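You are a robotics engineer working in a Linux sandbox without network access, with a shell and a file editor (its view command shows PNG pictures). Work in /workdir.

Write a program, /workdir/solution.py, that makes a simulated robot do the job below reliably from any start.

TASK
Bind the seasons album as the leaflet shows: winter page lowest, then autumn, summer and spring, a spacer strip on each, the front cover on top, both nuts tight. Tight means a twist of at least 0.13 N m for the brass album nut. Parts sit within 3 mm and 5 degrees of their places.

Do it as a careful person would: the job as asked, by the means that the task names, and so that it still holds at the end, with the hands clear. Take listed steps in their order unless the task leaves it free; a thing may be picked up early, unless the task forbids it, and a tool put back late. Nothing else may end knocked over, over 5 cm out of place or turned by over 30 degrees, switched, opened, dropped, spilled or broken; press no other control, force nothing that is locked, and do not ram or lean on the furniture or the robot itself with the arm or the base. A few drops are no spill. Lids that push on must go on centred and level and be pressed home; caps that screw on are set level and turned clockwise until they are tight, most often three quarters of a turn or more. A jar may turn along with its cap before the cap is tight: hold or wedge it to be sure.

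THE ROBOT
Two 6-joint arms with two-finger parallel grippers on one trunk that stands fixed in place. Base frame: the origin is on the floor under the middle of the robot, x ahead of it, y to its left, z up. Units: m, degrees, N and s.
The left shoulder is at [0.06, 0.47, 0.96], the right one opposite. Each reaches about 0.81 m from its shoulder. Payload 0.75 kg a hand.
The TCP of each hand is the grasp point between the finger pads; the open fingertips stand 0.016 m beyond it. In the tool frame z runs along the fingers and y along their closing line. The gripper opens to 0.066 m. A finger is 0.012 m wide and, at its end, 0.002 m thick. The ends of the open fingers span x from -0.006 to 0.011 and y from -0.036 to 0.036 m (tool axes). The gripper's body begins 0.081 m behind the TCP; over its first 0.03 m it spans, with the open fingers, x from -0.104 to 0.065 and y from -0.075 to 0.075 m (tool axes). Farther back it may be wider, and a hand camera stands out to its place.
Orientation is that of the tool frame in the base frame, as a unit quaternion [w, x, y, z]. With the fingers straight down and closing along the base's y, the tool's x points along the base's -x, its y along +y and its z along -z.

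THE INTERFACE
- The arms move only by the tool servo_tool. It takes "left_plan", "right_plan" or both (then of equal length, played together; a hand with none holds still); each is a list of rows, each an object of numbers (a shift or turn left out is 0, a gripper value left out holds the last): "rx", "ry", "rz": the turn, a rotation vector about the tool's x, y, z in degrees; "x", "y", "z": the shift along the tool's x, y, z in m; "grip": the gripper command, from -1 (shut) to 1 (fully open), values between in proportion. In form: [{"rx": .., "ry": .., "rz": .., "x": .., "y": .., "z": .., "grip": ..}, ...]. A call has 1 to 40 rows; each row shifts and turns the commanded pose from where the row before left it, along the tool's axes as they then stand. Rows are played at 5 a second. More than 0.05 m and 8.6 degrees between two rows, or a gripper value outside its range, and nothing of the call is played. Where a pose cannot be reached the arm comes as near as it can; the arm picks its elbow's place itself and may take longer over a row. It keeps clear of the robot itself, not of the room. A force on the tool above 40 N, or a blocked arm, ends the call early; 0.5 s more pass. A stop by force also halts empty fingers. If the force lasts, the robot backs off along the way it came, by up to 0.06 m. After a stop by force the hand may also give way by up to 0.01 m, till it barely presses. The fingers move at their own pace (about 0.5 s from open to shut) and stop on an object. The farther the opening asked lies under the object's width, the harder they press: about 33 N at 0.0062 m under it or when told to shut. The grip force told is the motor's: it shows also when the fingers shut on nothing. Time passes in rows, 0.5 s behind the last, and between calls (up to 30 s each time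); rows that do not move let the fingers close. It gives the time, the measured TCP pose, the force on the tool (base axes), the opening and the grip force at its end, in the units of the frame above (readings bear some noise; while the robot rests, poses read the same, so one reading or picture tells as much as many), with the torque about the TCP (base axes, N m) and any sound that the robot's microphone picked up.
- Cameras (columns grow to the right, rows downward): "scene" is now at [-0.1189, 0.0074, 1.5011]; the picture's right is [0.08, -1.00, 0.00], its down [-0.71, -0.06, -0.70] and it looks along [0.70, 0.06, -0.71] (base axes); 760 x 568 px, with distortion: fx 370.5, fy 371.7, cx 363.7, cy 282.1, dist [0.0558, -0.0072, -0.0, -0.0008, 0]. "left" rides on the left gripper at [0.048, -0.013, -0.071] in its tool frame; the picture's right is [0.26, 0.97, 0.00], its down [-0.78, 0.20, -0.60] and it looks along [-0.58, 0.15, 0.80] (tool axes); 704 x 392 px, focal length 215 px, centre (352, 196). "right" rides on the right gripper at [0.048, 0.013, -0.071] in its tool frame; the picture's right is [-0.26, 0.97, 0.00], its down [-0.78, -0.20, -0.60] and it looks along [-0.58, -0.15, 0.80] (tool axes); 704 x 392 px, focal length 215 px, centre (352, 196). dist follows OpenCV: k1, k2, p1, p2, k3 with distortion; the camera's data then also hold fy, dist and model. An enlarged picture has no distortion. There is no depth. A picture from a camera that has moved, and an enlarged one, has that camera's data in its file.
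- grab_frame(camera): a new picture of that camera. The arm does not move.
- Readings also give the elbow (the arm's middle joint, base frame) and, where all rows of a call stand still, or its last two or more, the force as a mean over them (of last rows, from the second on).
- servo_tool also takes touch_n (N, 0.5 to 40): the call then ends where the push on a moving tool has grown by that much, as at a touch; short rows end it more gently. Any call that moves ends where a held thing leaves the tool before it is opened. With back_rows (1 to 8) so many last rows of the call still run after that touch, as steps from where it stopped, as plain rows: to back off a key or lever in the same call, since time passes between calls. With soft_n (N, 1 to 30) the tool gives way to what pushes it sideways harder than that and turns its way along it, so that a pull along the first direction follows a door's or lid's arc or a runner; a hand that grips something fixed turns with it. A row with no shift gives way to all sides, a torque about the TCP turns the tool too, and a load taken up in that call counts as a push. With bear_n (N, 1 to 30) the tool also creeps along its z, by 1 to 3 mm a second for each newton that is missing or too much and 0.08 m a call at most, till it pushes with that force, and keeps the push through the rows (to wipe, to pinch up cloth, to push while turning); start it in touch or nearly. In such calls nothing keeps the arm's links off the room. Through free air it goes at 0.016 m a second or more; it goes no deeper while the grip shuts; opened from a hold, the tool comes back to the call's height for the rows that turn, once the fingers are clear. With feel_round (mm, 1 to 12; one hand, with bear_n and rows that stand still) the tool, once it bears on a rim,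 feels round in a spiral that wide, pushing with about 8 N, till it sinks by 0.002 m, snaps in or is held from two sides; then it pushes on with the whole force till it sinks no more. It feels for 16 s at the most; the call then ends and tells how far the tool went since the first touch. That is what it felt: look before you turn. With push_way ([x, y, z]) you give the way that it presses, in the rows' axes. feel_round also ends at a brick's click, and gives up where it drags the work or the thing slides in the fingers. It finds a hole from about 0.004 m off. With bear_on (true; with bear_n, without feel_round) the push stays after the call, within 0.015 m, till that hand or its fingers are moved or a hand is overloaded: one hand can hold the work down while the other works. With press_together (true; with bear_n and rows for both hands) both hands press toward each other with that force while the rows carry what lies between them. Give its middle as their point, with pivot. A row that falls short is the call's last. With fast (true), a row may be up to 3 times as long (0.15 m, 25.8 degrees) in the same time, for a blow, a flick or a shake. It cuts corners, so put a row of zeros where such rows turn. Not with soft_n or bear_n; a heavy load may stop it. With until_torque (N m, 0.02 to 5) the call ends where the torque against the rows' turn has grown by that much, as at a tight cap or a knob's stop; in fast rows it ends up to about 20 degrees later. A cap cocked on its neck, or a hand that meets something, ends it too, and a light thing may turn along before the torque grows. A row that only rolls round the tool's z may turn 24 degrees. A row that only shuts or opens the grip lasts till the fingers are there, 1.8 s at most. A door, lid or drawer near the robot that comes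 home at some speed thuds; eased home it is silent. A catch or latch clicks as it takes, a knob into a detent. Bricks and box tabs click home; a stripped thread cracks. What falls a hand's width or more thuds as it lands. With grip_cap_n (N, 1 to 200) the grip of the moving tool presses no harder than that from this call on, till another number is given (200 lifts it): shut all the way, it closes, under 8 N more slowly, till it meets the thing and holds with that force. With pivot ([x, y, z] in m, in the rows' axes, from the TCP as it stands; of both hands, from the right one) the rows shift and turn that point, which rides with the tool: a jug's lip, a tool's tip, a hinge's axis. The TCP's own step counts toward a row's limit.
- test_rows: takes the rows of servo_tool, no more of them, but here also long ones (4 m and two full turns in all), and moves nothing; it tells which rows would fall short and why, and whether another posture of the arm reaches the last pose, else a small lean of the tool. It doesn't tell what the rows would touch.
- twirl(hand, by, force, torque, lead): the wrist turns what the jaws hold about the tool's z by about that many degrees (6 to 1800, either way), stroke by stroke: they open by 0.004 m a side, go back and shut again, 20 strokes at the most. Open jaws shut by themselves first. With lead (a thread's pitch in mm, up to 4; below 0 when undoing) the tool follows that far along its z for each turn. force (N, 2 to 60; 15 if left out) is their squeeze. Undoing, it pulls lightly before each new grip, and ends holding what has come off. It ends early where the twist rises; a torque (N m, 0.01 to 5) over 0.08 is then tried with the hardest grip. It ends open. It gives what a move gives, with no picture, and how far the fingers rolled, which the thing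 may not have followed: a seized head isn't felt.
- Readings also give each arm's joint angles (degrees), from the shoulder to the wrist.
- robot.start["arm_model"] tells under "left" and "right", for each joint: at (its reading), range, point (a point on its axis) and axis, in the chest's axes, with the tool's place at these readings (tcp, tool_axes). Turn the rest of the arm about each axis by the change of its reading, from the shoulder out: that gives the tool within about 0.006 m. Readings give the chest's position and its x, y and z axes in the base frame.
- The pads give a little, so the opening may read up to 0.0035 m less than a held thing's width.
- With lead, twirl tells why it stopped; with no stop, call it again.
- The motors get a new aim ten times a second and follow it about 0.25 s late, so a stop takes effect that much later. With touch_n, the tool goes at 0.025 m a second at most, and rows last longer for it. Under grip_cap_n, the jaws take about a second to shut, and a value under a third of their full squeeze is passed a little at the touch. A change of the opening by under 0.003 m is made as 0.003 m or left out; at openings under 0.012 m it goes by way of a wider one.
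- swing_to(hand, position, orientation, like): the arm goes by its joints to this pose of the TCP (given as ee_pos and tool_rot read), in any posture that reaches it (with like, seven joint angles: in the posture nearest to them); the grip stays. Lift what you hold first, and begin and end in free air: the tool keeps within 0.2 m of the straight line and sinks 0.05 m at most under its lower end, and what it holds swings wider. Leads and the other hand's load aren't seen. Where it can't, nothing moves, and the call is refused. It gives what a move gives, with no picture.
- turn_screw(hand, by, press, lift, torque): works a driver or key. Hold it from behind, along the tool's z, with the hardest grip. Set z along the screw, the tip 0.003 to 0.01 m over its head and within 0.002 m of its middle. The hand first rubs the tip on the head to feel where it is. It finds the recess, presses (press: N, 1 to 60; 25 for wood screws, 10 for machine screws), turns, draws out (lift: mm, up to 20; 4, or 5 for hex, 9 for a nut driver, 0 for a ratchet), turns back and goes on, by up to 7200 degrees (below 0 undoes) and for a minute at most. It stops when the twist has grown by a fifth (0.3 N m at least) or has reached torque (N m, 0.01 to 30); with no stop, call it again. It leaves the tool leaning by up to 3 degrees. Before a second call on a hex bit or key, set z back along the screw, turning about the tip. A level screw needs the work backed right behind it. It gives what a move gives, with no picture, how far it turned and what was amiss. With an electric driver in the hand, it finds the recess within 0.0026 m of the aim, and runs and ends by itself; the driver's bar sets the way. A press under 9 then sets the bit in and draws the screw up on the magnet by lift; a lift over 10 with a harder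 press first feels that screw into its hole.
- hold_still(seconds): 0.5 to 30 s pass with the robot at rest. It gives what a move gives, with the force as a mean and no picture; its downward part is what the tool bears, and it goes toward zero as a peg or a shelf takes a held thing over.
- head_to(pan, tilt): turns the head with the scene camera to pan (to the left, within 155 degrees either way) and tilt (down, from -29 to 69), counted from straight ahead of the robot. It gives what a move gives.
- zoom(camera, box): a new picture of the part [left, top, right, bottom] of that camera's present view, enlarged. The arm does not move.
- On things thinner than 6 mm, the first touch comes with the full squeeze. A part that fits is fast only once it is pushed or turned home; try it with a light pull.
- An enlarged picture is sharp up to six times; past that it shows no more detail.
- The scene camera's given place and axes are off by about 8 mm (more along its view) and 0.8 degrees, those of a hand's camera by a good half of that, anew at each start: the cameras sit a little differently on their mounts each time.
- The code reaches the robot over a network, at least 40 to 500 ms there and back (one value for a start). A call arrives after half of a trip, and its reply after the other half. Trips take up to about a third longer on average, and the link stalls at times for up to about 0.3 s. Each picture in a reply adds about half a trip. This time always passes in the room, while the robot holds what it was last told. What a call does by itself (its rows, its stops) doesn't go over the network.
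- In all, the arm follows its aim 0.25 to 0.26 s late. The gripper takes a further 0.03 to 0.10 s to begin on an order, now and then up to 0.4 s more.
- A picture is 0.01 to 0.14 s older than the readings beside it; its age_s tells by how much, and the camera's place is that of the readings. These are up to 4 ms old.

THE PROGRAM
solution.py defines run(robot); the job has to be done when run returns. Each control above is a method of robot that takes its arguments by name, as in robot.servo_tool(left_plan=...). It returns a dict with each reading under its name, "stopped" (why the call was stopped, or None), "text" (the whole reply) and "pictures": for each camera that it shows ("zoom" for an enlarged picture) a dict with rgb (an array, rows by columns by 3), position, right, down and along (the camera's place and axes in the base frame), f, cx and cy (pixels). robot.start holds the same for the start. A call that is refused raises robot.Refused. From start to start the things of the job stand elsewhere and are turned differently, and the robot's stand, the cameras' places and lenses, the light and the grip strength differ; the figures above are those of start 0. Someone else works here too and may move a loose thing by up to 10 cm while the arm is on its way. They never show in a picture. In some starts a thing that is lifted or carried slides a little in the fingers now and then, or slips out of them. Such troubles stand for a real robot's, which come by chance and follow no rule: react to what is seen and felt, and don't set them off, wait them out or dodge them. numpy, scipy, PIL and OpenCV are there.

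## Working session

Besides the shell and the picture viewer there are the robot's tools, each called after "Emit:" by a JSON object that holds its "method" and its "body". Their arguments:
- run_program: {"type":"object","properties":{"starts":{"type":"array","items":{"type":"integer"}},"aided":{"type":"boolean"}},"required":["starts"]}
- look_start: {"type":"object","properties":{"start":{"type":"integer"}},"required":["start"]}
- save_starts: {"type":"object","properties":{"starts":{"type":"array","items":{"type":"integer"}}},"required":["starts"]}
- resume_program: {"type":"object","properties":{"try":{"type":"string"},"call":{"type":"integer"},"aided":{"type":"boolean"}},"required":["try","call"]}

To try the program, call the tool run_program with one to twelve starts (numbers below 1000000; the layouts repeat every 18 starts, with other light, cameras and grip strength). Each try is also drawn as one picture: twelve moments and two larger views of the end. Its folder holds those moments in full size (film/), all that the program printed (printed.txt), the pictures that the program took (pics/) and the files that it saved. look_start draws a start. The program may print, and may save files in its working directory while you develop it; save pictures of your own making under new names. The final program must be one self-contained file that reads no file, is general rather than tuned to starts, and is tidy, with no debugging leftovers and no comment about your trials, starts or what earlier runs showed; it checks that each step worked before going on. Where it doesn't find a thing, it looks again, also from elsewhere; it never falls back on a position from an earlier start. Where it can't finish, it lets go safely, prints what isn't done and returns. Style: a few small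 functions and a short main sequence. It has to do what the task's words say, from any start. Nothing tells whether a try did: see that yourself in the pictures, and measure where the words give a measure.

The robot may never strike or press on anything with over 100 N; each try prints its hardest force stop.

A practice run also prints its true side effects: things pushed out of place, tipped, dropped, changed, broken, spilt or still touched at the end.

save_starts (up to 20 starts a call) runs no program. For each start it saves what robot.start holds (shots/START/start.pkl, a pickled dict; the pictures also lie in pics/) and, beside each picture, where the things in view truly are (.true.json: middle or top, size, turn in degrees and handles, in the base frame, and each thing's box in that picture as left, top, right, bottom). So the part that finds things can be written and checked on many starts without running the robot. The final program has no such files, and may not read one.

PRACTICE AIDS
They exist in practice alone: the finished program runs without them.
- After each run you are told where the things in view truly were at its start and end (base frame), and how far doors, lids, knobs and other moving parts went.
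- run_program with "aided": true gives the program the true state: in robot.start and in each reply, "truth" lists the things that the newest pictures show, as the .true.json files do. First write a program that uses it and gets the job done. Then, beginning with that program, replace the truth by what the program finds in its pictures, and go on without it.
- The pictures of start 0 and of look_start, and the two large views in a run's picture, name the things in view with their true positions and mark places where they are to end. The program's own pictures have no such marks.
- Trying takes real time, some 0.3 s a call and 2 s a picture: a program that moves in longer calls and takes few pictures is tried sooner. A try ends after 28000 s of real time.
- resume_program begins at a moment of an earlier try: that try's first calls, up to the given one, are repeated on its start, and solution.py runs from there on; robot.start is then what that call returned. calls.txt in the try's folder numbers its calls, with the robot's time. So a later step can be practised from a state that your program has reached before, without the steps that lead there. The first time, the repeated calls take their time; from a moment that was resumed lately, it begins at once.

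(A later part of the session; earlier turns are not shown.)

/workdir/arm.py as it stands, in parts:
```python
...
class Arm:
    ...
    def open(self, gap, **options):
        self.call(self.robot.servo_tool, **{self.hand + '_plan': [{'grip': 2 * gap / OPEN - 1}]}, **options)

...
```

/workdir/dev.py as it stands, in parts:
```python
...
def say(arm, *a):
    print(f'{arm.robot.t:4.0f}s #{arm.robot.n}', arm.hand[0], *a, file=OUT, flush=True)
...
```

```bash
cd /workdir && for s in 0 1; do echo == $s; grep -E "stroke|gained|seated nut|TROUBLE" runs/023_start$s/say.txt | sed -e 's/stroke//; s/  */ /g' | cut -c1-150 | awk 'NR%2==0 || /plan|gained|seated|TROU/' ; done | head -150
```

```text
== 0
1251s #591 l seated nut 0.15 0 [-2.01 -3.26 -0.02 -0.01 -0.01 0. ]
1301s #614 l seated nut 0.53 36 [ 0.04 -0.38 0. 0.02 0. -0. ]
1301s #614 l plan 80 lean 41
1321s #622 l -0.04 [-0.5 1.17 -2.63] [-16.3, 6.4, 1.7] [([0.636, 0.106, 0.816], -142.0, 0)]
1343s #632 l 0.00 [ 0.33 -0.84 0.19] [-14.1, 5.3, 2.3] [([0.636, 0.106, 0.815], 61.0, 0)]
1365s #642 l -0.05 [-0.01 -0.8 0.49] [-13.5, 4.5, 1.1] [([0.636, 0.106, 0.815], -101.0, 0)]
1388s #652 l -0.02 [ 0.55 -0.55 0.69] [-15.2, 5.6, 2.4] [([0.637, 0.106, 0.814], 99.0, 0)]
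1410s #662 l 0.01 [ 0.02 -0.6 0.37] [-16.1, 6.5, 1.7] [([0.636, 0.106, 0.814], -58.0, 0)]
1433s #672 l 0.13 [ 0.61 -0.21 0.81] [-14.6, 6.5, 2.8] [([0.637, 0.106, 0.813], 140.0, 0)]
1455s #682 l 0.14 [0.08 0.11 0.7 ] [-15.1, 7.5, 2.3] [([0.636, 0.106, 0.813], -19.0, 0)]
1477s #692 l -0.08 [-0.23 -0.04 -1.71] [-14.9, 5.6, 1.8] [([0.636, 0.106, 0.812], -177.0, 0)]
1500s #702 l 0.02 [-0.13 -0.58 0.92] [-14.6, 5.6, 2.2] [([0.636, 0.106, 0.812], 20.0, 0)]
1522s #712 l 0.02 [ 0.19 -0.61 0.76] [-16.6, 6.3, 2.7] [([0.636, 0.106, 0.811], -140.0, 0)]
1544s #722 l 0.13 [-0.43 0.11 -0.69] [-15.9, 6.6, 0.7] [([0.636, 0.106, 0.811], 63.0, 0)]
1567s #732 l 0.01 [ 1.04 -1.52 3.24] [-14.8, 5.1, 3.0] [([0.637, 0.105, 0.811], -100.0, 0)]
1590s #742 l 0.14 [ 0.4 -1. 2.16] [-14.7, 5.1, 3.2] [([0.636, 0.106, 0.81], 101.0, 0)]
1613s #752 l 0.10 [-0.12 -0.52 1.2 ] [-14.4, 4.9, 1.1] [([0.636, 0.106, 0.81], -55.0, 0)]
1635s #761 l TROUBLE the left arm was stopped (stopped in row 11 (left hand): the held thing left the tool; the commanded pose is now the measured one
1645s #765 l gained 0.04402991676924621 6.222222222222224
1645s #766 l seated nut 0.46 36 [ 0.6 0.8 0. -0.01 -0. 0. ]
1645s #766 l plan 80 lean 41
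1666s #774 l 0.12 [-0.31 1.77 -3.13] [-17.4, 7.1, 3.1] [([0.637, 0.105, 0.81], -97.0, 0)]
1689s #784 l 0.12 [0.37 0.19 0.11] [-14.7, 6.4, 2.3] [([0.637, 0.106, 0.81], -96.0, 0)]
1711s #794 l 0.21 [ 0.88 -0.48 1.49] [-15.2, 5.8, 3.1] [([0.637, 0.106, 0.81], -97.0, 0)]
1740s #805 l gained 0.14050982077167243 7.555555555555558
1740s #806 l seated nut 0.45 36 [ 0.32 0.73 0. -0.01 -0. -0. ]
1790s #830 l seated nut 0.11 1 [ 0.31 -0.98 -0.01 0.01 0. 0. ]
1841s #854 l seated nut 0.58 32 [ 0.48 0.17 -0. 0.01 -0. -0. ]
1841s #854 l plan 100 lean 28
1877s #868 l 0.00 [0.02 0.26 0.02] [-13.8, 8.2, 2.1] [([0.636, 0.106, 0.81], -96.0, 0), ([0.576, 0.106, 0.815], -14.0, 0)]
1902s #878 l 0.03 [-0.02 0.37 -0.1 ] [-15.6, 7.8, 1.4] [([0.636, 0.106, 0.81], -96.0, 0), ([0.576, 0.106, 0.815], 144.0, 0)]
1928s #888 l 0.08 [ 0.11 -0.59 0.73] [-9.6, 4.1, 0.6] [([0.636, 0.106, 0.81], -96.0, 0), ([0.576, 0.106, 0.814], -53.0, 0)]
1953s #898 l 0.04 [ 0.71 -0.31 1.11] [-14.8, 7.0, 1.1] [([0.637, 0.105, 0.81], -96.0, 0), ([0.577, 0.105, 0.814], 106.0, 0)]
1978s #908 l 0.10 [0.19 0.24 0.23] [-11.7, 5.7, 1.0] [([0.636, 0.106, 0.81], -95.0, 0), ([0.576, 0.105, 0.813], -94.0, 0)]
2003s #918 l 0.05 [ 0.32 -0.04 1.52] [-14.8, 7.8, 2.0] [([0.636, 0.105, 0.81], -95.0, 0), ([0.576, 0.105, 0.812], 70.0, 0)]
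2028s #928 l 0.11 [ 0.21 -0.71 1.41] [-14.5, 6.2, 1.7] [([0.636, 0.105, 0.81], -95.0, 0), ([0.576, 0.105, 0.812], -131.0, 0)]
2053s #938 l 0.03 [ 0.37 0.31 -0.07] [-14.8, 8.4, 1.5] [([0.636, 0.105, 0.81], -95.0, 0), ([0.576, 0.105, 0.811], 31.0, 0)]
2078s #948 l 0.05 [-0.25 -0.61 0.82] [-13.6, 5.9, 1.2] [([0.636, 0.105, 0.81], -95.0, 0), ([0.576, 0.105, 0.811], -168.0, 0)]
2103s #958 l 0.05 [ 0.5 -0.14 0.64] [-14.7, 6.7, 1.7] [([0.637, 0.105, 0.81], -95.0, 0), ([0.577, 0.106, 0.81], -9.0, 0)]
2128s #968 l 0.09 [ 0.47 -0.99 1.03] [-14.1, 6.9, 1.1] [([0.636, 0.106, 0.81], -95.0, 0), ([0.576, 0.106, 0.81], 162.0, 0)]
2153s #978 l 0.30 [0.94 0.51 0.95] [-13.2, 6.7, 2.7] [([0.637, 0.105, 0.81], -96.0, 0), ([0.577, 0.105, 0.81], 144.0, 0)]
2179s #988 l 0.29 [1.05 0.01 0.95] [-13.4, 6.3, 1.5] [([0.637, 0.105, 0.81], -96.0, 0), ([0.577, 0.106, 0.81], 143.0, 0)]
2210s #999 l gained 0.24206857543891291 7.499999999999998
2210s #1000 l seated nut 0.48 33 [ 0.27 1.07 -0. -0.01 -0. 0. ]
== 1
 915s #492 l seated nut 0.59 38 [ 0. -0.3 0. 0.02 0. -0. ]
 915s #492 l plan 110 lean 28
 946s #505 l -0.02 [0.27 0.46 2.01] [-14.5, 7.8, 1.6] [([0.536, 0.056, 0.815], -31.0, 0)]
 968s #515 l -0.02 [0.46 0.72 0.61] [-15.0, 8.0, 1.7] [([0.536, 0.056, 0.815], 109.0, 0)]
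 990s #525 l -0.02 [0.27 1.08 0.72] [-15.6, 8.1, 1.7] [([0.536, 0.056, 0.814], -109.0, 0)]
1012s #535 l 0.03 [0.56 0.65 0.11] [-15.5, 10.0, 1.3] [([0.536, 0.056, 0.813], 33.0, 0)]
1034s #545 l 0.08 [1. 0.6 0.68] [-15.6, 8.4, 3.2] [([0.537, 0.056, 0.813], 173.0, 0)]
1056s #555 l 0.02 [0.61 0.17 0.72] [-16.1, 9.8, 2.0] [([0.536, 0.056, 0.812], -45.0, 0)]
1079s #565 l 0.06 [0.6 0.37 0.39] [-1.0, 1.0, 1.8] [([0.536, 0.056, 0.811], 98.0, 0)]
1101s #575 l 0.11 [1.61 0.92 0.51] [-1.5, 1.2, 3.1] [([0.537, 0.056, 0.811], -122.0, 0)]
1123s #585 l -0.06 [0.61 1.49 0.1 ] [-14.9, 8.4, 2.1] [([0.536, 0.056, 0.81], 20.0, 0)]
1145s #595 l 0.17 [0.65 1.48 0.11] [-16.3, 9.6, 2.3] [([0.536, 0.056, 0.81], 176.0, 0)]
1167s #605 l 0.15 [1.34 1.93 3.01] [-15.6, 9.3, 3.1] [([0.537, 0.055, 0.81], 173.0, 0)]
1189s #615 l 0.26 [0.9 1.12 1.3 ] [-15.5, 9.1, 0.7] [([0.537, 0.055, 0.81], 173.0, 0)]
1204s #621 l gained 0.19798690042157013 7.33333333333333
1204s #622 l seated nut 0.49 37 [-0.04 0.95 0. -0.01 0. -0. ]
1247s #646 l seated nut 0.60 31 [ 0.12 -0.09 -0. 0.01 0. -0. ]
1247s #646 l plan 140 lean 14
1277s #658 l 0.11 [0.51 1.01 1.55] [-11.8, 9.1, 0.4] [([0.536, 0.056, 0.81], 173.0, 0), ([0.476, 0.056, 0.815], -68.0, 0)]
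1302s #668 l 0.07 [1.09 0.78 0.85] [-13.8, 10.9, 1.2] [([0.536, 0.055, 0.81], 173.0, 0), ([0.476, 0.055, 0.814], 13.0, 0)]
1328s #678 l 0.11 [0.99 0.01 1.04] [-12.8, 10.6, 1.4] [([0.536, 0.055, 0.81], 173.0, 0), ([0.476, 0.055, 0.813], 93.0, 0)]
1353s #688 l 0.12 [1.22 0.39 0.37] [-13.1, 11.5, 1.0] [([0.536, 0.055, 0.81], 173.0, 0), ([0.476, 0.055, 0.813], 174.0, 0)]
1378s #698 l 0.05 [1.66 0.26 0.38] [-14.2, 10.7, 0.7] [([0.537, 0.055, 0.81], 173.0, 0), ([0.477, 0.055, 0.812], -102.0, 0)]
1404s #708 l 0.07 [1.86 0.67 0.38] [-3.7, 3.0, 0.6] [([0.537, 0.055, 0.81], 173.0, 0), ([0.477, 0.055, 0.811], -21.0, 0)]
1430s #718 l 0.12 [1.48 0.42 0.18] [-11.8, 10.1, 1.6] [([0.537, 0.055, 0.81], 173.0, 0), ([0.477, 0.055, 0.81], 60.0, 0)]
1455s #728 l 0.14 [1.78 0.47 0.63] [-12.8, 10.7, 1.1] [([0.537, 0.055, 0.81], 173.0, 0), ([0.477, 0.055, 0.81], -167.0, 0)]
1480s #738 l 0.16 [ 1.43 -0.15 0.46] [-13.1, 10.5, 0.9] [([0.537, 0.055, 0.81], 173.0, 0), ([0.477, 0.056, 0.81], -168.0, 0)]
1505s #748 l 0.22 [1.91 1.02 0.16] [-12.5, 10.9, 0.1] [([0.537, 0.055, 0.81], 173.0, 0), ([0.477, 0.056, 0.81], -169.0, 0)]
1531s #758 l 0.17 [1.31 0.63 0.66] [-12.8, 9.9, 2.5] [([0.537, 0.055, 0.81], 173.0, 0), ([0.477, 0.056, 0.81], -170.0, 0)]
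1556s #768 l 0.17 [1.53 0.87 0.32] [-12.8, 10.9, 1.5] [([0.537, 0.055, 0.81], 173.0, 0), ([0.477, 0.056, 0.81], -171.0, 0)]
1572s #774 l gained 0.07376956238589163 9.333333333333337
1572s #775 l seated nut 0.47 33 [-0.21 1.15 0. -0.01 0. -0. ]
1572s #775 l plan 140 lean 14
1594s #784 l 0.16 [1.77 1.35 1.83] [-13.7, 10.0, 0.4] [([0.537, 0.055, 0.81], 173.0, 0), ([0.477, 0.056, 0.81], -171.0, 0)]
1619s #794 l 0.18 [1.91 1.42 1.16] [-13.7, 10.3, 1.5] [([0.537, 0.055, 0.81], 173.0, 0), ([0.477, 0.056, 0.81], -172.0, 0)]
1644s #804 l 0.20 [1.56 0.33 1.07] [-12.7, 9.6, 2.1] [([0.537, 0.055, 0.81], 173.0, 0), ([0.477, 0.056, 0.81], -173.0, 0)]
1670s #814 l 0.23 [1.65 0.42 0.53] [-11.9, 9.0, 2.1] [([0.537, 0.055, 0.81], 173.0, 0), ([0.477, 0.056, 0.81], -174.0, 0)]
1699s #825 l gained 0.12492173628925919 12.444444444444452
1699s #826 l seated nut 0.51 33 [ 0.09 1.15 0. -0. 0. -0. ]
1699s #826 l plan 140 lean 14
1734s #840 l 0.25 [2.5 2.51 0.22] [-12.9, 10.8, 0.9] [([0.537, 0.055, 0.81], 173.0, 0), ([0.477, 0.056, 0.81], -175.0, 0)]
1760s #850 l 0.27 [1.98 1.77 1.05] [-12.9, 10.3, 1.2] [([0.537, 0.055, 0.81], 173.0, 0), ([0.477, 0.056, 0.81], -176.0, 0)]
1785s #860 l 0.19 [1.48 0.34 0.35] [-12.5, 10.0, 1.5] [([0.537, 0.055, 0.81], 173.0, 0), ([0.477, 0.056, 0.81], -177.0, 0)]
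1810s #870 l 0.29 [ 1.36 -0.32 0.74] [-11.7, 8.6, 1.9] [([0.537, 0.055, 0.81], 173.0, 0), ([0.477, 0.055, 0.81], -177.0, 0)]
1826s #876 l gained 0.12214337877237526 15.555555555555566
1826s #877 l seated nut 0.50 33 [ 0.12 1.15 0. -0.01 0. 0. ]
```

```bash
cd /workdir && for s in 7 10; do echo == $s; grep -E "stroke|gained|seated nut|TROUBLE" runs/023_start$s/say.txt | sed -e 's/stroke//; s/  */ /g; s/\[(\[0[^)]*), (/(/' | cut -c1-130 ; done | head -150; for s in 0 1 4 5 7 10; do grep " gap " runs/023_start$s/say.txt | awk '{print $5,$6}' | sed -n '1,2p;$p' | tr '\n' ';'; echo; done
```

```text
== 7
1010s #541 l seated nut 0.43 30 [-0.33 0.33 0.01 0.03 0.01 -0. ]
1010s #541 l plan 170 lean 10
1032s #550 l 0.09 [ 1.21 2.4 -0.74] [-11.0, 8.2, 1.4] [([0.486, 0.106, 0.815], 39.0, 0)]
1047s #555 l 0.08 [ 0.37 1.49 -0.17] [-10.4, 6.9, -0.1] [([0.486, 0.106, 0.815], -132.0, 0)]
1062s #560 l 0.08 [ 0.74 -0.38 0.5 ] [0.9, -2.6, 2.9] [([0.487, 0.105, 0.814], 59.0, 0)]
1077s #565 l 0.10 [ 0.72 -0.24 0.35] [-11.4, 7.2, 1.7] [([0.487, 0.105, 0.814], -110.0, 0)]
1091s #570 l 0.10 [ 0.29 0.28 -0.01] [-12.3, 9.0, 1.2] [([0.486, 0.105, 0.813], 79.0, 0)]
1106s #575 l 0.07 [ 0.92 -0.43 0.58] [-11.8, 8.4, 1.2] [([0.487, 0.105, 0.813], -89.0, 0)]
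1120s #580 l 0.12 [ 0.4 -0.15 0.17] [-11.2, 8.3, 1.6] [([0.487, 0.105, 0.812], 101.0, 0)]
1135s #585 l 0.12 [1.03 0.32 0.77] [-11.8, 8.5, 1.6] [([0.487, 0.105, 0.812], -68.0, 0)]
1150s #590 l 0.10 [ 0.02 -0.21 -0.16] [-12.4, 9.2, 1.1] [([0.486, 0.105, 0.812], 128.0, 0)]
1164s #595 l 0.09 [-0.22 -0.18 0.93] [-12.8, 8.5, 2.1] [([0.486, 0.105, 0.811], -44.0, 0)]
1178s #600 l 0.13 [1.18 0.34 0.34] [-13.0, 7.6, 2.2] [([0.487, 0.105, 0.811], 147.0, 0)]
1193s #605 l 0.12 [ 0.09 -0.45 0.24] [-13.9, 7.8, 2.6] [([0.486, 0.105, 0.81], -21.0, 0)]
1208s #610 l 0.25 [0.75 0.2 0.35] [-12.3, 8.1, 3.0] [([0.487, 0.105, 0.81], -164.0, 0)]
1222s #615 l 0.31 [1.27 0.24 0.33] [-10.0, 7.5, 1.2] [([0.487, 0.105, 0.81], -168.0, 0)]
1237s #620 l 0.24 [1.52 0.55 0.65] [-10.9, 6.1, 1.0] [([0.487, 0.105, 0.81], -169.0, 0)]
1252s #625 l 0.23 [2.08 1.95 0.06] [-11.7, 8.2, 0.7] [([0.487, 0.105, 0.81], -169.0, 0)]
1268s #631 l gained 0.14823798399413346 7.555555555555556
1268s #632 l seated nut 0.39 34 [ 0.44 0.94 0. 0. 0. -0. ]
1346s #672 l seated nut 0.48 29 [ 0.53 0.56 0. 0.01 0.01 -0. ]
1346s #672 l plan 170 lean 0
1369s #681 l 0.08 [ 0.45 0.65 -0.43] [8.5, -8.3, -4.2] ([0.426, 0.106, 0.815], -144.0, 0)]
1384s #686 l 0.12 [0.44 0.34 0.54] [8.2, -8.1, 0.0] ([0.426, 0.106, 0.815], 46.0, 0)]
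1398s #691 l 0.15 [ 0.61 0.45 -0.06] [8.6, -9.2, 0.4] ([0.426, 0.106, 0.814], -121.0, 0)]
1413s #696 l 0.15 [ 1.08 1.01 -1.07] [8.7, -7.4, 0.3] ([0.426, 0.105, 0.814], 68.0, 0)]
1427s #701 l 0.09 [0.61 1.01 0.53] [1.6, -1.4, 0.0] ([0.426, 0.106, 0.813], -102.0, 0)]
1442s #706 l 0.13 [ 1.8 1.37 -0.04] [10.7, -9.6, -0.8] ([0.427, 0.105, 0.813], 93.0, 0)]
1457s #711 l 0.12 [ 1.42 1.55 -0.83] [3.0, -3.4, 0.0] ([0.426, 0.106, 0.812], -78.0, 0)]
1472s #716 l 0.05 [0.27 0.75 0.33] [10.1, -8.5, 0.1] ([0.426, 0.106, 0.812], 113.0, 0)]
1486s #721 l 0.10 [ 0.51 1.18 -0.04] [4.5, -4.8, -0.5] ([0.426, 0.106, 0.812], -56.0, 0)]
1501s #726 l 0.15 [ 0.92 1.56 -0.53] [11.1, -9.4, -0.8] ([0.426, 0.106, 0.811], 133.0, 0)]
1516s #731 l 0.17 [ 1. 2.06 -1.03] [7.9, -6.6, -0.8] ([0.426, 0.106, 0.811], -35.0, 0)]
1531s #736 l 0.11 [ 0.75 1.78 -0.55] [7.1, -6.8, 0.2] ([0.426, 0.106, 0.81], 156.0, 0)]
1545s #741 l 0.32 [ 0.55 1.53 -1.16] [9.5, -10.1, -0.4] ([0.426, 0.106, 0.81], 11.0, 0)]
1560s #746 l 0.07 [ 5.35 9.78 -1.27] [12.0, -3.9, 0.0] ([0.423, 0.105, 0.81], 10.0, 2)]
1575s #750 l TROUBLE the left arm was stopped (stopped in row 26 (left hand): the held thing left the tool; the commanded pose is 
1584s #754 l gained -0.00992805357980249 6.611111111111112
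1584s #755 l seated nut 0.40 30 [ 0.45 -0.3 -0. 0. 0. -0. ]
1584s #755 l plan 170 lean 0
1602s #762 l 0.14 [ 1.48 2. -1.47] [10.9, -9.8, -3.5] ([0.426, 0.106, 0.81], -1.0, 0)]
1617s #767 l 0.15 [-0.97 -0.94 -0.55] [1.1, -1.7, 0.5] ([0.426, 0.106, 0.81], -3.0, 0)]
1632s #772 l 0.17 [-1.01 -0.15 -0.07] [5.9, -5.1, -0.3] ([0.426, 0.106, 0.81], -4.0, 0)]
1646s #777 l 0.21 [-0.04 0.69 -0.26] [4.7, -4.7, -0.7] ([0.426, 0.106, 0.81], -5.0, 0)]
1661s #782 l 0.20 [-0.77 -0.34 -0.29] [9.8, -9.6, -0.8] ([0.426, 0.106, 0.81], -6.0, 0)]
1676s #787 l 0.22 [ 0.33 0.8 -0.22] [9.2, -8.3, -0.4] ([0.426, 0.106, 0.81], -7.0, 0)]
1690s #792 l 0.22 [-0.28 0.07 0.65] [9.3, -8.5, 0.3] ([0.426, 0.106, 0.81], -8.0, 0)]
1707s #798 l gained 0.0996868303994525 9.916666666666664
1707s #799 l seated nut 0.40 29 [-0.48 0.2 0. 0. 0. -0. ]
1707s #799 l plan 170 lean 0
1728s #807 l TROUBLE the left arm was stopped (stopped in row 15 (left hand): the held thing left the tool; the commanded pose is 
1736s #811 l gained 0 9.916666666666664
1736s #812 l seated nut 0.11 30 [-3.22 -0.25 0.01 0.01 -0.01 -0. ]
== 10
 868s #491 l seated nut 0.49 30 [-0.43 0.27 0. 0.01 0. -0. ]
 868s #491 l plan 120 lean 20
 885s #498 l 0.10 [0.54 0.12 2.68] [-13.9, 12.1, 2.2] [([0.437, 0.005, 0.815], -96.0, 0)]
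 897s #503 l 0.13 [-0.05 0.82 -0.27] [-14.3, 13.0, -0.3] [([0.436, 0.006, 0.815], 145.0, 0)]
 908s #508 l 0.07 [-0.55 0.36 -0.12] [-13.8, 11.7, 0.8] [([0.436, 0.006, 0.815], 25.0, 0)]
 920s #513 l 0.06 [-0.21 -0.02 -0.25] [-12.7, 11.9, -0.6] [([0.436, 0.006, 0.814], -94.0, 0)]
 932s #518 l 0.03 [0.72 0.02 1.05] [-12.9, 12.8, 1.6] [([0.437, 0.006, 0.814], 146.0, 0)]
 943s #523 l 0.02 [0.99 0.83 0.47] [-13.6, 13.5, 1.5] [([0.437, 0.005, 0.814], 26.0, 0)]
 955s #528 l 0.06 [ 0.82 0.75 -0.02] [-13.5, 13.0, 0.7] [([0.437, 0.005, 0.813], -94.0, 0)]
 966s #533 l 0.09 [0.59 0.1 0.28] [-12.7, 14.0, 0.4] [([0.437, 0.005, 0.813], 146.0, 0)]
 978s #538 l 0.06 [0.87 0.01 0.47] [-14.8, 13.5, 2.3] [([0.437, 0.005, 0.813], 26.0, 0)]
 989s #543 l 0.07 [ 1.01 0.45 -0.73] [-14.6, 14.7, 1.4] [([0.437, 0.005, 0.812], -94.0, 0)]
1001s #548 l 0.05 [ 0.91 0.22 -0.42] [-14.6, 13.2, 0.2] [([0.437, 0.005, 0.812], 146.0, 0)]
1012s #553 l 0.08 [1.12 0.09 0.26] [-14.8, 13.8, 2.7] [([0.437, 0.005, 0.812], 26.0, 0)]
1024s #558 l 0.08 [ 0.96 -0.08 -0.43] [-15.8, 13.9, 1.8] [([0.437, 0.005, 0.811], -94.0, 0)]
1036s #563 l 0.12 [ 0.69 -0.29 -0.49] [-13.5, 13.5, 0.9] [([0.437, 0.005, 0.811], 147.0, 0)]
1047s #568 l 0.03 [ 0.84 -0.2 -0.23] [-14.5, 13.9, 1.7] [([0.437, 0.005, 0.811], 27.0, 0)]
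1059s #573 l 0.06 [ 0.32 -0.55 0.11] [-14.3, 14.2, 1.4] [([0.437, 0.005, 0.81], -93.0, 0)]
1070s #578 l 0.07 [ 0.56 -0.42 -0.02] [-14.1, 12.0, 0.3] [([0.437, 0.005, 0.81], 147.0, 0)]
1082s #583 l 0.25 [ 0.89 -0.51 0.89] [-14.8, 13.1, 0.5] [([0.437, 0.005, 0.81], 28.0, 0)]
1093s #588 l 0.20 [ 0.04 -1.87 0.49] [-14.0, 11.8, 0.9] [([0.437, 0.005, 0.81], 12.0, 0)]
1105s #593 l 0.17 [ 0.12 -2.09 1.19] [-11.4, 10.3, 1.7] [([0.437, 0.005, 0.81], 11.0, 0)]
1116s #598 l 0.23 [ 0.26 -2.16 0.3 ] [-3.7, 4.2, 2.1] [([0.437, 0.005, 0.81], 11.0, 0)]
1128s #603 l 0.22 [ 0.38 -1.71 0.21] [-12.1, 10.0, 1.7] [([0.437, 0.005, 0.81], 10.0, 0)]
1143s #609 l gained 0.15533571260754508 7.33333333333333
1143s #610 l seated nut 0.39 32 [ 0.92 0.88 0. -0.01 -0. -0. ]
1184s #633 l seated nut 0.50 29 [ 0.35 0.51 0.01 0.01 0.01 -0. ]
1184s #633 l plan 170 lean 10
1204s #641 l 0.11 [1.12 0.21 2.37] [-9.8, 11.2, 2.8] ([0.377, 0.006, 0.815], 26.0, 0)]
1218s #646 l 0.10 [-1.23 -0.43 -0.24] [-10.7, 12.3, 0.4] ([0.376, 0.006, 0.815], -144.0, 0)]
1232s #651 l 0.16 [-1.04 -0.61 0.05] [-0.6, -0.6, 3.3] ([0.376, 0.006, 0.814], 48.0, 0)]
1246s #656 l 0.15 [-0.84 -0.36 0.16] [-10.9, 12.9, 1.2] ([0.376, 0.006, 0.814], -122.0, 0)]
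1260s #661 l 0.13 [-0.05 0.17 0.35] [-8.6, 10.7, 1.7] ([0.376, 0.006, 0.813], 68.0, 0)]
1274s #666 l 0.11 [-0.5 -0.69 0.98] [-10.9, 14.1, 1.8] ([0.376, 0.005, 0.813], -97.0, 0)]
1288s #671 l 0.11 [ 0.29 -0.05 -0.33] [-10.8, 13.7, -0.6] ([0.376, 0.005, 0.812], 92.0, 0)]
1302s #676 l 0.12 [ 0.04 0.3 -0.36] [-6.9, 9.1, 1.9] ([0.376, 0.006, 0.812], -76.0, 0)]
1316s #681 l 0.11 [0.79 0.36 0.67] [-11.1, 12.7, 0.0] ([0.376, 0.005, 0.811], 116.0, 0)]
1330s #686 l 0.14 [ 0.35 -0.13 0.25] [-7.7, 9.4, 0.8] ([0.376, 0.005, 0.811], -55.0, 0)]
1343s #691 l 0.14 [ 0.47 -0.28 1.07] [-11.3, 14.7, -0.1] ([0.377, 0.005, 0.811], 144.0, 0)]
1357s #696 l 0.09 [ 0.45 -0.42 0.57] [-11.1, 13.1, -0.5] ([0.376, 0.005, 0.81], -26.0, 0)]
1371s #701 l 0.25 [-0.73 -2.06 1.33] [-11.7, 15.4, -0.1] ([0.377, 0.005, 0.81], -177.0, 0)]
1382s #705 l TROUBLE the left arm was stopped (stopped in row 12 (left hand): the held thing left the tool; the commanded pose is 
1391s #709 l gained 0.022943793876839716 6.138888888888889
1391s #710 l seated nut 0.12 28 [ 0.25 0.89 0. -0. 0.01 0. ]
1391s #710 l plan 170 lean 10
1408s #717 l TROUBLE the left arm was stopped (stopped in row 10 (left hand): the held thing left the tool; the commanded pose is 
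1418s #721 l gained 0 6.138888888888889
1418s #722 l seated nut 0.12 30 [ 0.58 -1.13 -0. -0. 0. 0. ]
1418s #722 l plan 170 lean 10
1438s #730 l TROUBLE the left arm was stopped (stopped in row 10 (left hand): the held thing left the tool; the commanded pose is 
1448s #734 l gained 0 6.138888888888889
1448s #735 l seated nut 0.10 34 [ 1.32 -1.02 -0.01 -0. -0. 0. ]
0.0305 33.2;0.0297 32.9;0.0206 24.1;
0.0298 26.2;0.0298 25.9;0.0206 26.2;
0.0305 33.2;0.0298 32.7;0.0 24.0;
0.0305 32.9;0.0169 32.5;0.0 23.0;
0.0306 32.8;0.0167 32.8;0.0205 25.0;
0.0308 20.8;0.0308 21.2;0.0213 20.8;
```

```bash
cd /workdir && grep -vE "settle" runs/023_start5/say.txt | tail -42 | cut -c1-150; grep -n until_torque *.py old/*.py | head -5
```

```text
 492s #281 l gap 0.0168 33.2
 497s #283 l sight strip 0.80 0.60 [ 0.17  0.26  0.56  0.33 -0.32  0.05]
 508s #289 l sight strip 0.82 0.60 [ 0.06 -0.05 -0.12 -0.18  0.6  -0.09]
 508s #289 l stage 30 [ 1.5  -0.26 30.47  1.5  -0.32 30.63]
 512s #291 l sight strip 0.69 0.60 [ 0.15  0.17 -0.68 -0.92  1.04 -0.24]
 512s #291 l stage 18 [ 1.08  0.22 21.29  1.07  0.06 22.3 ]
 515s #293 l sight strip 0.68 0.60 [ 0.06  0.06  0.18 -0.49  0.61  0.04]
 515s #293 l stage 9 [ 1.45 -0.2  21.09  1.44 -0.22 22.02]
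 523s #298 l seated strip 0.22 38 [ 2.78 -1.98 -0.01  0.02 -0.01 -0.31]
 523s #300 l plan strip 0.5 0.76 True [525.01 215.98 787.76] yaw 90 90 lean 10 az -90
 532s #303 l sight strip 0.31 1.00 [-3.54  2.05 -2.96 -0.55 -0.28  0.59]
 532s #303 l located [-3.72  2.11 -1.35  1.33 -5.06  0.96] 786.4160308350537
 548s #311 l gap 0.0128 33.3
 552s #313 l sight strip 0.26 0.47 [-0.1  -2.53 -3.57  0.8  -0.52  0.67]
 553s #314 l gap 0.0128 32.6
 557s #316 l sight strip 0.26 0.47 [ 1.52  0.04 -2.66 -0.19 -0.44  0.22]
 559s #317 l put [ 0.37  1.62 -0.5   0.14 -0.12  0.07]
 568s #321 l TROUBLE the strip is not where it should be
 568s #322 l seated strip 0.41 1 [ 2.06 -3.05  0.01 -0.02 -0.04  0.2 ]
 568s #324 r plan strip 6.5 0.81 False [502.62 -37.06 756.77] yaw 90 120 lean 28 az -90
 578s #327 r sight strip 0.76 0.88 [ 0.04  0.05  1.05  0.29 -0.4  -0.08]
 578s #327 r located [-0.01 -0.36  0.04 -0.01 -0.01 -0.01] 756.8083502876989
 597s #336 r gap 0.0168 33.2
 601s #338 r sight strip 0.51 0.67 [-3.02 -0.51  0.45 -0.14  0.5  -0.75]
 603s #339 r put [ 0.37 -2.02  8.38 -0.59 -0.16 -0.15]
 614s #344 l seated strip 0.41 1 [ 2.02 -2.96  0.01 -0.03 -0.04  0.2 ]
 614s #346 l plan strip 0.2 0.59 True [367.01 103.6  756.76] yaw -119 -90 lean 0 az 90
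 623s #349 l sight strip 0.61 1.00 [ 0.17  0.16  0.23 -0.04  0.11 -0.03]
 623s #349 l located [ 0.09  0.12  0.02  0.01 -0.   -0.02] 756.7819735742748
 640s #357 l gap 0.0 23.0
 650s #361 l TROUBLE the fingers missed the strip
 650s #362 l seated strip 0.41 1 [ 2.18 -2.86  0.01 -0.03 -0.04  0.2 ]
 650s #364 l TROUBLE no hand can bring the strip to the posts
 650s #365 l seated strip 0.41 1 [ 2.18 -2.64  0.02  0.04 -0.04  0.17]
 650s #367 l TROUBLE no hand can bring the strip to the posts
 650s #368 l seated strip 0.41 1 [ 2.19 -2.78  0.01 -0.02 -0.04  0.2 ]
 650s #370 l TROUBLE no hand can bring the strip to the posts
 650s #371 l seated strip 0.40 1 [ 2.19 -2.62  0.02  0.04 -0.04  0.18]
 650s #373 l TROUBLE no hand can bring the strip to the posts
 650s #374 l seated strip 0.41 1 [ 2.18 -2.7   0.01  0.02 -0.04  0.19]
 650s #376 l TROUBLE no hand can bring the strip to the posts
 650s #377 l seated strip 0.41 1 [ 2.18 -2.69  0.01  0.01 -0.04  0.19]
```

View /workdir/runs/023_start5/film.png

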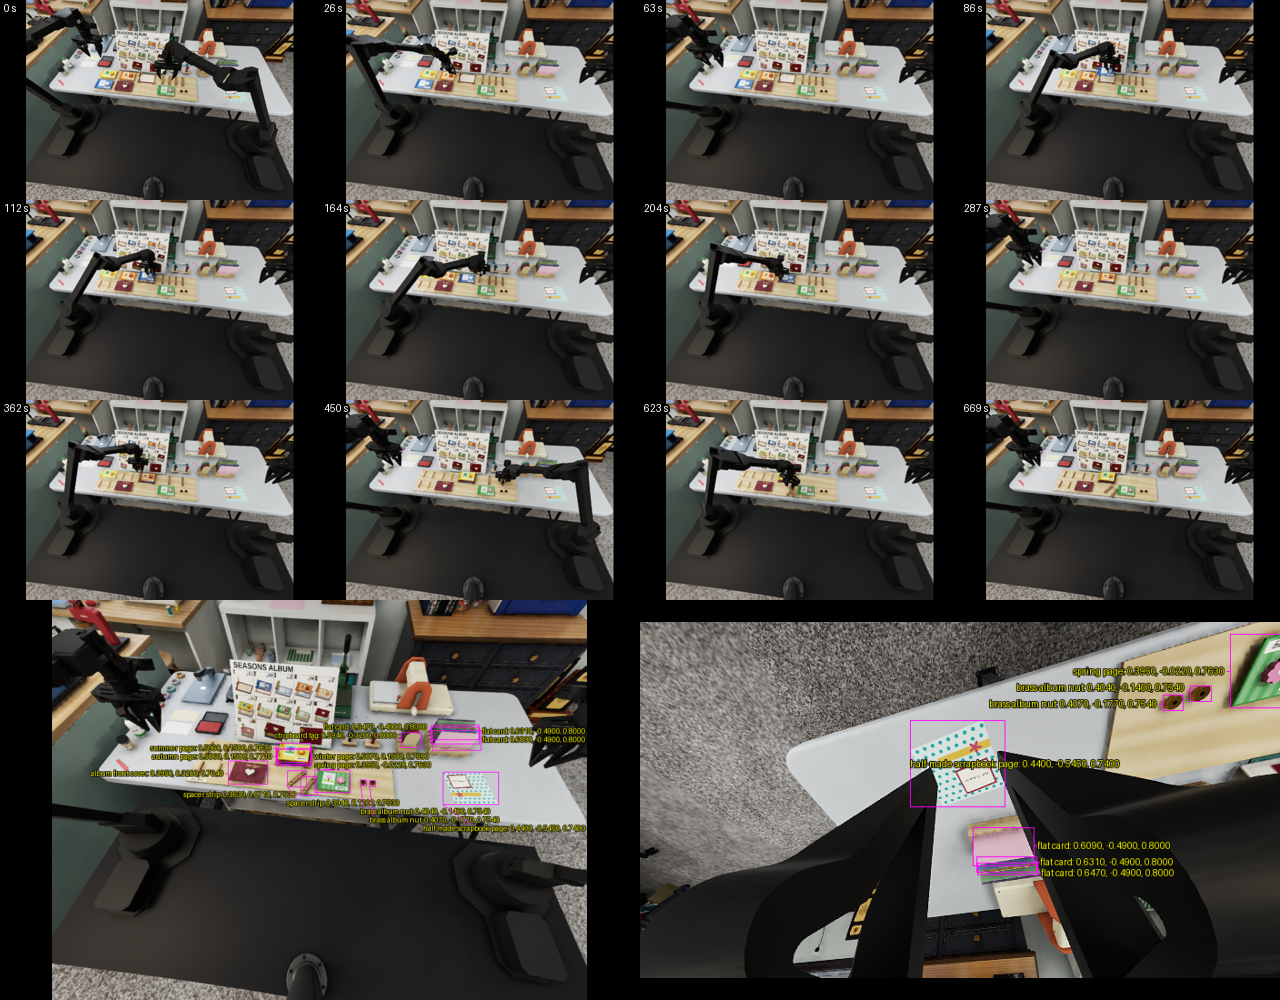

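```bash
cd /workdir && cat q3.py; ls runs/023_start5/pics | grep png | awk -F_ '$1>=286 && $1<=366' | tr '\n' ' '; grep -vE "settle" runs/023_start5/say.txt | grep -A3 -E "plan strip" | tail -42 | head -14| cut -c1-150
```

```text
import cv2,sys,numpy as np
ims=[cv2.imread(f) for f in sys.argv[2:]];w=int(sys.argv[1]);h=max(i.shape[0]*w//i.shape[1] for i in ims)
ims=[cv2.resize(i,(w,i.shape[0]*w//i.shape[1]),interpolation=cv2.INTER_AREA) for i in ims];ims=[np.pad(i,((0,h-i.shape[0]),(0,0),(0,0))) for i in ims]
n=max(1,1500//w);ims+=[ims[0]*0]*(-len(ims)%n if len(ims)>n else 0)
cv2.imwrite('v/a.png',np.vstack([np.hstack(ims[k:k+n]) for k in range(0,len(ims),n)]))
289_zoom.png 290_zoom.png 291_zoom.png 292_zoom.png 295_right.png 307_right.png 314_zoom.png 315_zoom.png 316_zoom.png 319_left.png 326_left.png 333_left.png 335_left.png 337_left.png 342_zoom.png 343_zoom.png 344_zoom.png 348_left.png 358_left.png 362_left.png  143s #96 l sight strip 0.15 0.96 [-2.91  0.22  0.03 -0.12 -0.01 -0.69]
 153s #100 l TROUBLE the strip is not where it should be
 153s #101 l seated strip 0.39 1 [ 2.66 -1.09  0.02 -0.01 -0.05 -0.15]
 153s #103 l plan strip 2.4 0.84 True [512.72  46.34 756.76] yaw -91 -90 lean 20 az 90
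 164s #106 l sight strip 0.80 0.95 [ 0.16  0.18 -2.2  -0.01  1.3   0.04]
 164s #106 l located [ 0.31 -0.21 -0.9  -0.56  2.58  0.09] 755.8534344810646
 175s #112 l gap 0.0169 32.5
--
 281s #173 r plan strip 6.4 0.77 False [502.98 -92.05 756.77] yaw 90 120 lean 20 az -90
 292s #176 r sight strip 0.73 0.91 [-0.09  0.1   0.92 -0.58 -0.43  0.06]
 292s #176 r located [-0.07 -0.19  0.06 -0.03 -0.    0.02] 756.8245560181823
 301s #181 r gap 0.0168 33.2
--
 319s #191 l plan strip 0.5 0.82 True [359.83  91.22 756.76] yaw -60 -90 lean 0 az 90
```

```bash
cd /workdir && ls runs/023_start5/pics | grep png | awk -F_ '$1>=375' | tr '\n' ' '; grep -nE "zoom|grab" runs/023_start5/calls.txt | tail -52 | cut -c1-40 | tr '\n' ';'
```

```text
385_right.png 391_zoom.png 392_zoom.png 393_zoom.png 397_left.png 410_zoom.png 411_zoom.png 412_zoom.png 413_zoom.png 414_zoom.png 415_zoom.png 416_zoom.png 418_zoom.png 419_zoom.png 420_zoom.png 421_zoom.png 422_zoom.png 423_zoom.png 424_zoom.png 425_zoom.png 426_zoom.png 228:228 390.4 s grab_frame;233:233 399.9 s grab_frame;235:235 403.6 s grab_frame;237:237 407.1 s grab_frame;239:239 410.6 s grab_frame;241:241 414.1 s grab_frame;243:243 417.6 s grab_frame;248:248 427.2 s zoom;249:249 427.4 s zoom;250:250 427.6 s zoom;251:251 427.9 s zoom;254:254 437.1 s grab_frame;265:265 460.7 s grab_frame;271:271 473.9 s zoom;272:272 474.2 s zoom;273:273 474.4 s zoom;276:276 482.6 s grab_frame;283:283 496.8 s grab_frame;289:289 508.6 s grab_frame;291:291 512.1 s grab_frame;293:293 515.6 s grab_frame;298:298 523.5 s zoom;299:299 523.8 s zoom;300:300 524.0 s zoom;303:303 531.8 s grab_frame;313:313 552.0 s grab_frame;316:316 557.5 s grab_frame;322:322 568.7 s zoom;323:323 568.9 s zoom;324:324 569.1 s zoom;327:327 578.4 s grab_frame;338:338 601.2 s grab_frame;344:344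 614.5 s zoom;345:345 614.8 s zoom;346:346 615.0 s zoom;349:349 623.4 s grab_frame;362:362 650.2 s zoom;363:363 650.5 s zoom;364:364 650.7 s zoom;365:365 653.9 s zoom;366:366 654.1 s zoom;367:367 654.4 s zoom;368:368 657.5 s zoom;369:369 657.8 s zoom;370:370 658.0 s zoom;371:371 661.2 s zoom;372:372 661.5 s zoom;373:373 661.7 s zoom;374:374 664.9 s zoom;375:375 665.2 s zoom;376:376 665.4 s zoom;377:377 668.5 s zoom;
```

```bash
cd /workdir && P=runs/023_start5/pics; python3 q3.py 500 $P/337_left.png $P/342_zoom.png $P/348_left.png $P/358_left.png $P/368_zoom.png $P/385_right.png $P/393_zoom.png $P/397_left.png $P/412_zoom.png
```

```text
(no output)
```

View /workdir/v/a.png

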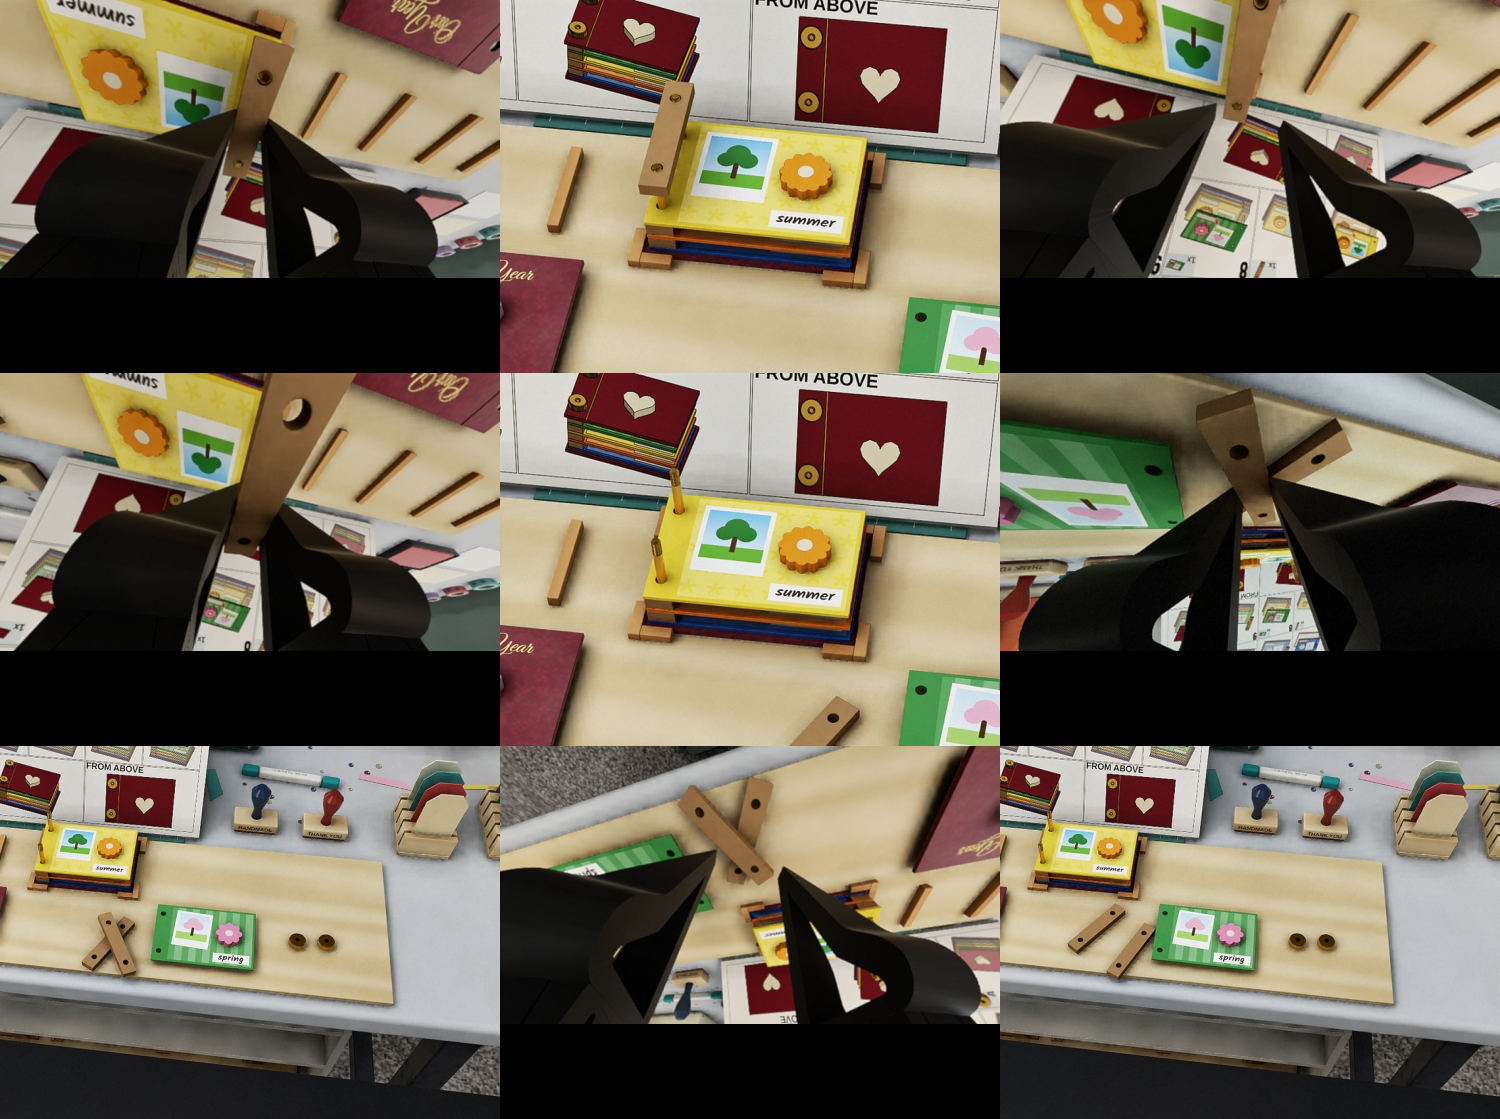

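```bash
cd /workdir && cat > s1.py <<'E'
import re,glob,sys,numpy as np
ORDER=['winter','strip','autumn','strip','summer','strip','spring','strip','cover','nut','nut']
BOT=[0,3,12,15,24,27,36,39,48,58,58]
for d in sorted(glob.glob(f'runs/{sys.argv[1]}_*')):
    saves=sorted((int(f.split('_')[-1][:-4]),int(f.split('state')[1].split('_')[0])) for f in glob.glob(d+'/state*'))
    out={};
    for l in open(d+'/say.txt'):
        m=re.match(r'\s*(\d+)s #(\d+) (\w) (\w+) (.*)',l)
        if not m: continue
        n=int(m[2]);k=max([k for c,k in saves if c<n],default=0)
        if m[4]=='stage':
            v=[float(x) for x in re.findall(r'-?\d+\.?\d*',m[5])]
            h=max(v[3::3]);out.setdefault(k,[]).append(f'{62-BOT[k]-h:.0f}')
        if m[4]=='plan' and 'stroke' not in m[5] and k in out: out[k].append('|')
    print(d[5:],'  '.join(f'{ORDER[k][:3]}:'+','.join(v) for k,v in out.items()))
E
python3 s1.py 023
```

```text
023_start0 win:3,9,17,23,28,36,42,50,57,62  str:4,16,25,37,49,59  aut:5,12,20,27,34,42,48,50  str:5,18,30,42,47  sum:4,11,19,26,31,36,38  str:2,4,10,10,|,2,12,23,30,30  spr:4,11,13,17,21,23,24  str:5,20,22  cov:0,5,14  nut:4  nut:5
023_start1 win:6,15,23,31,38,46,54,61  str:4,14,26,37,51,59  aut:1,4,10,14,24,31,37,44,50  str:5,17,30,41,47  sum:5,12,16,20,22,24,27,28,29,29,30,30  str:5,18,29,36  spr:4,12,12,21,27  str:4,16,22  cov:5,15  nut:1,5  nut:5
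023_start10 win:5,12,21,29,36,44,52,59,62  str:4,11,10,|,1,1,1,4,17,31,43,53,54  aut:5,10,11,11,11,11  str:-0,5,10,23,35,46  sum:2,4,6,11,11,14,18,21,25,29,35,37,38  str:0,0,6,10,20,33,35  spr:5,11,10,20,26  str:1,5,12,21,22  cov:4,12,15  nut:-2,-2,3  nut:4
023_start4 win:2,10,18,26,33,39,49,58,62  str:8,17,26,26,|,36,52,59  aut:4,10,12,12,20,29,35,44,50  str:0,-1,-1,6,19,33,45,46  sum:1,-0,4,11,16,23,31,37  str:-3,-1,-0,-1,0,-2,1,2,11,23,35  spr:5,13,21,26  str:5,12,11
023_start5 win:4,13,20,28,37,45,54,62  str:5,17,29,42,55,61  aut:6,13,21,29,37,46,51  str:6,13,13  sum:3,12,20,26,33,39  str:4,13,13,|,|,|
023_start7 win:8,16,23,32,41,50,58,62  str:6,12,12  aut:4,11,14,22,30,38,48,50  str:6,19,31,45,47  sum:4,10,16,24,32,38  str:1,4,12,12,|,22,33,34  spr:7,17,27  str:6,12,12,|,11,|,12,|,23  cov:1,1,6,11,11  nut:5  nut:0,1,3
```

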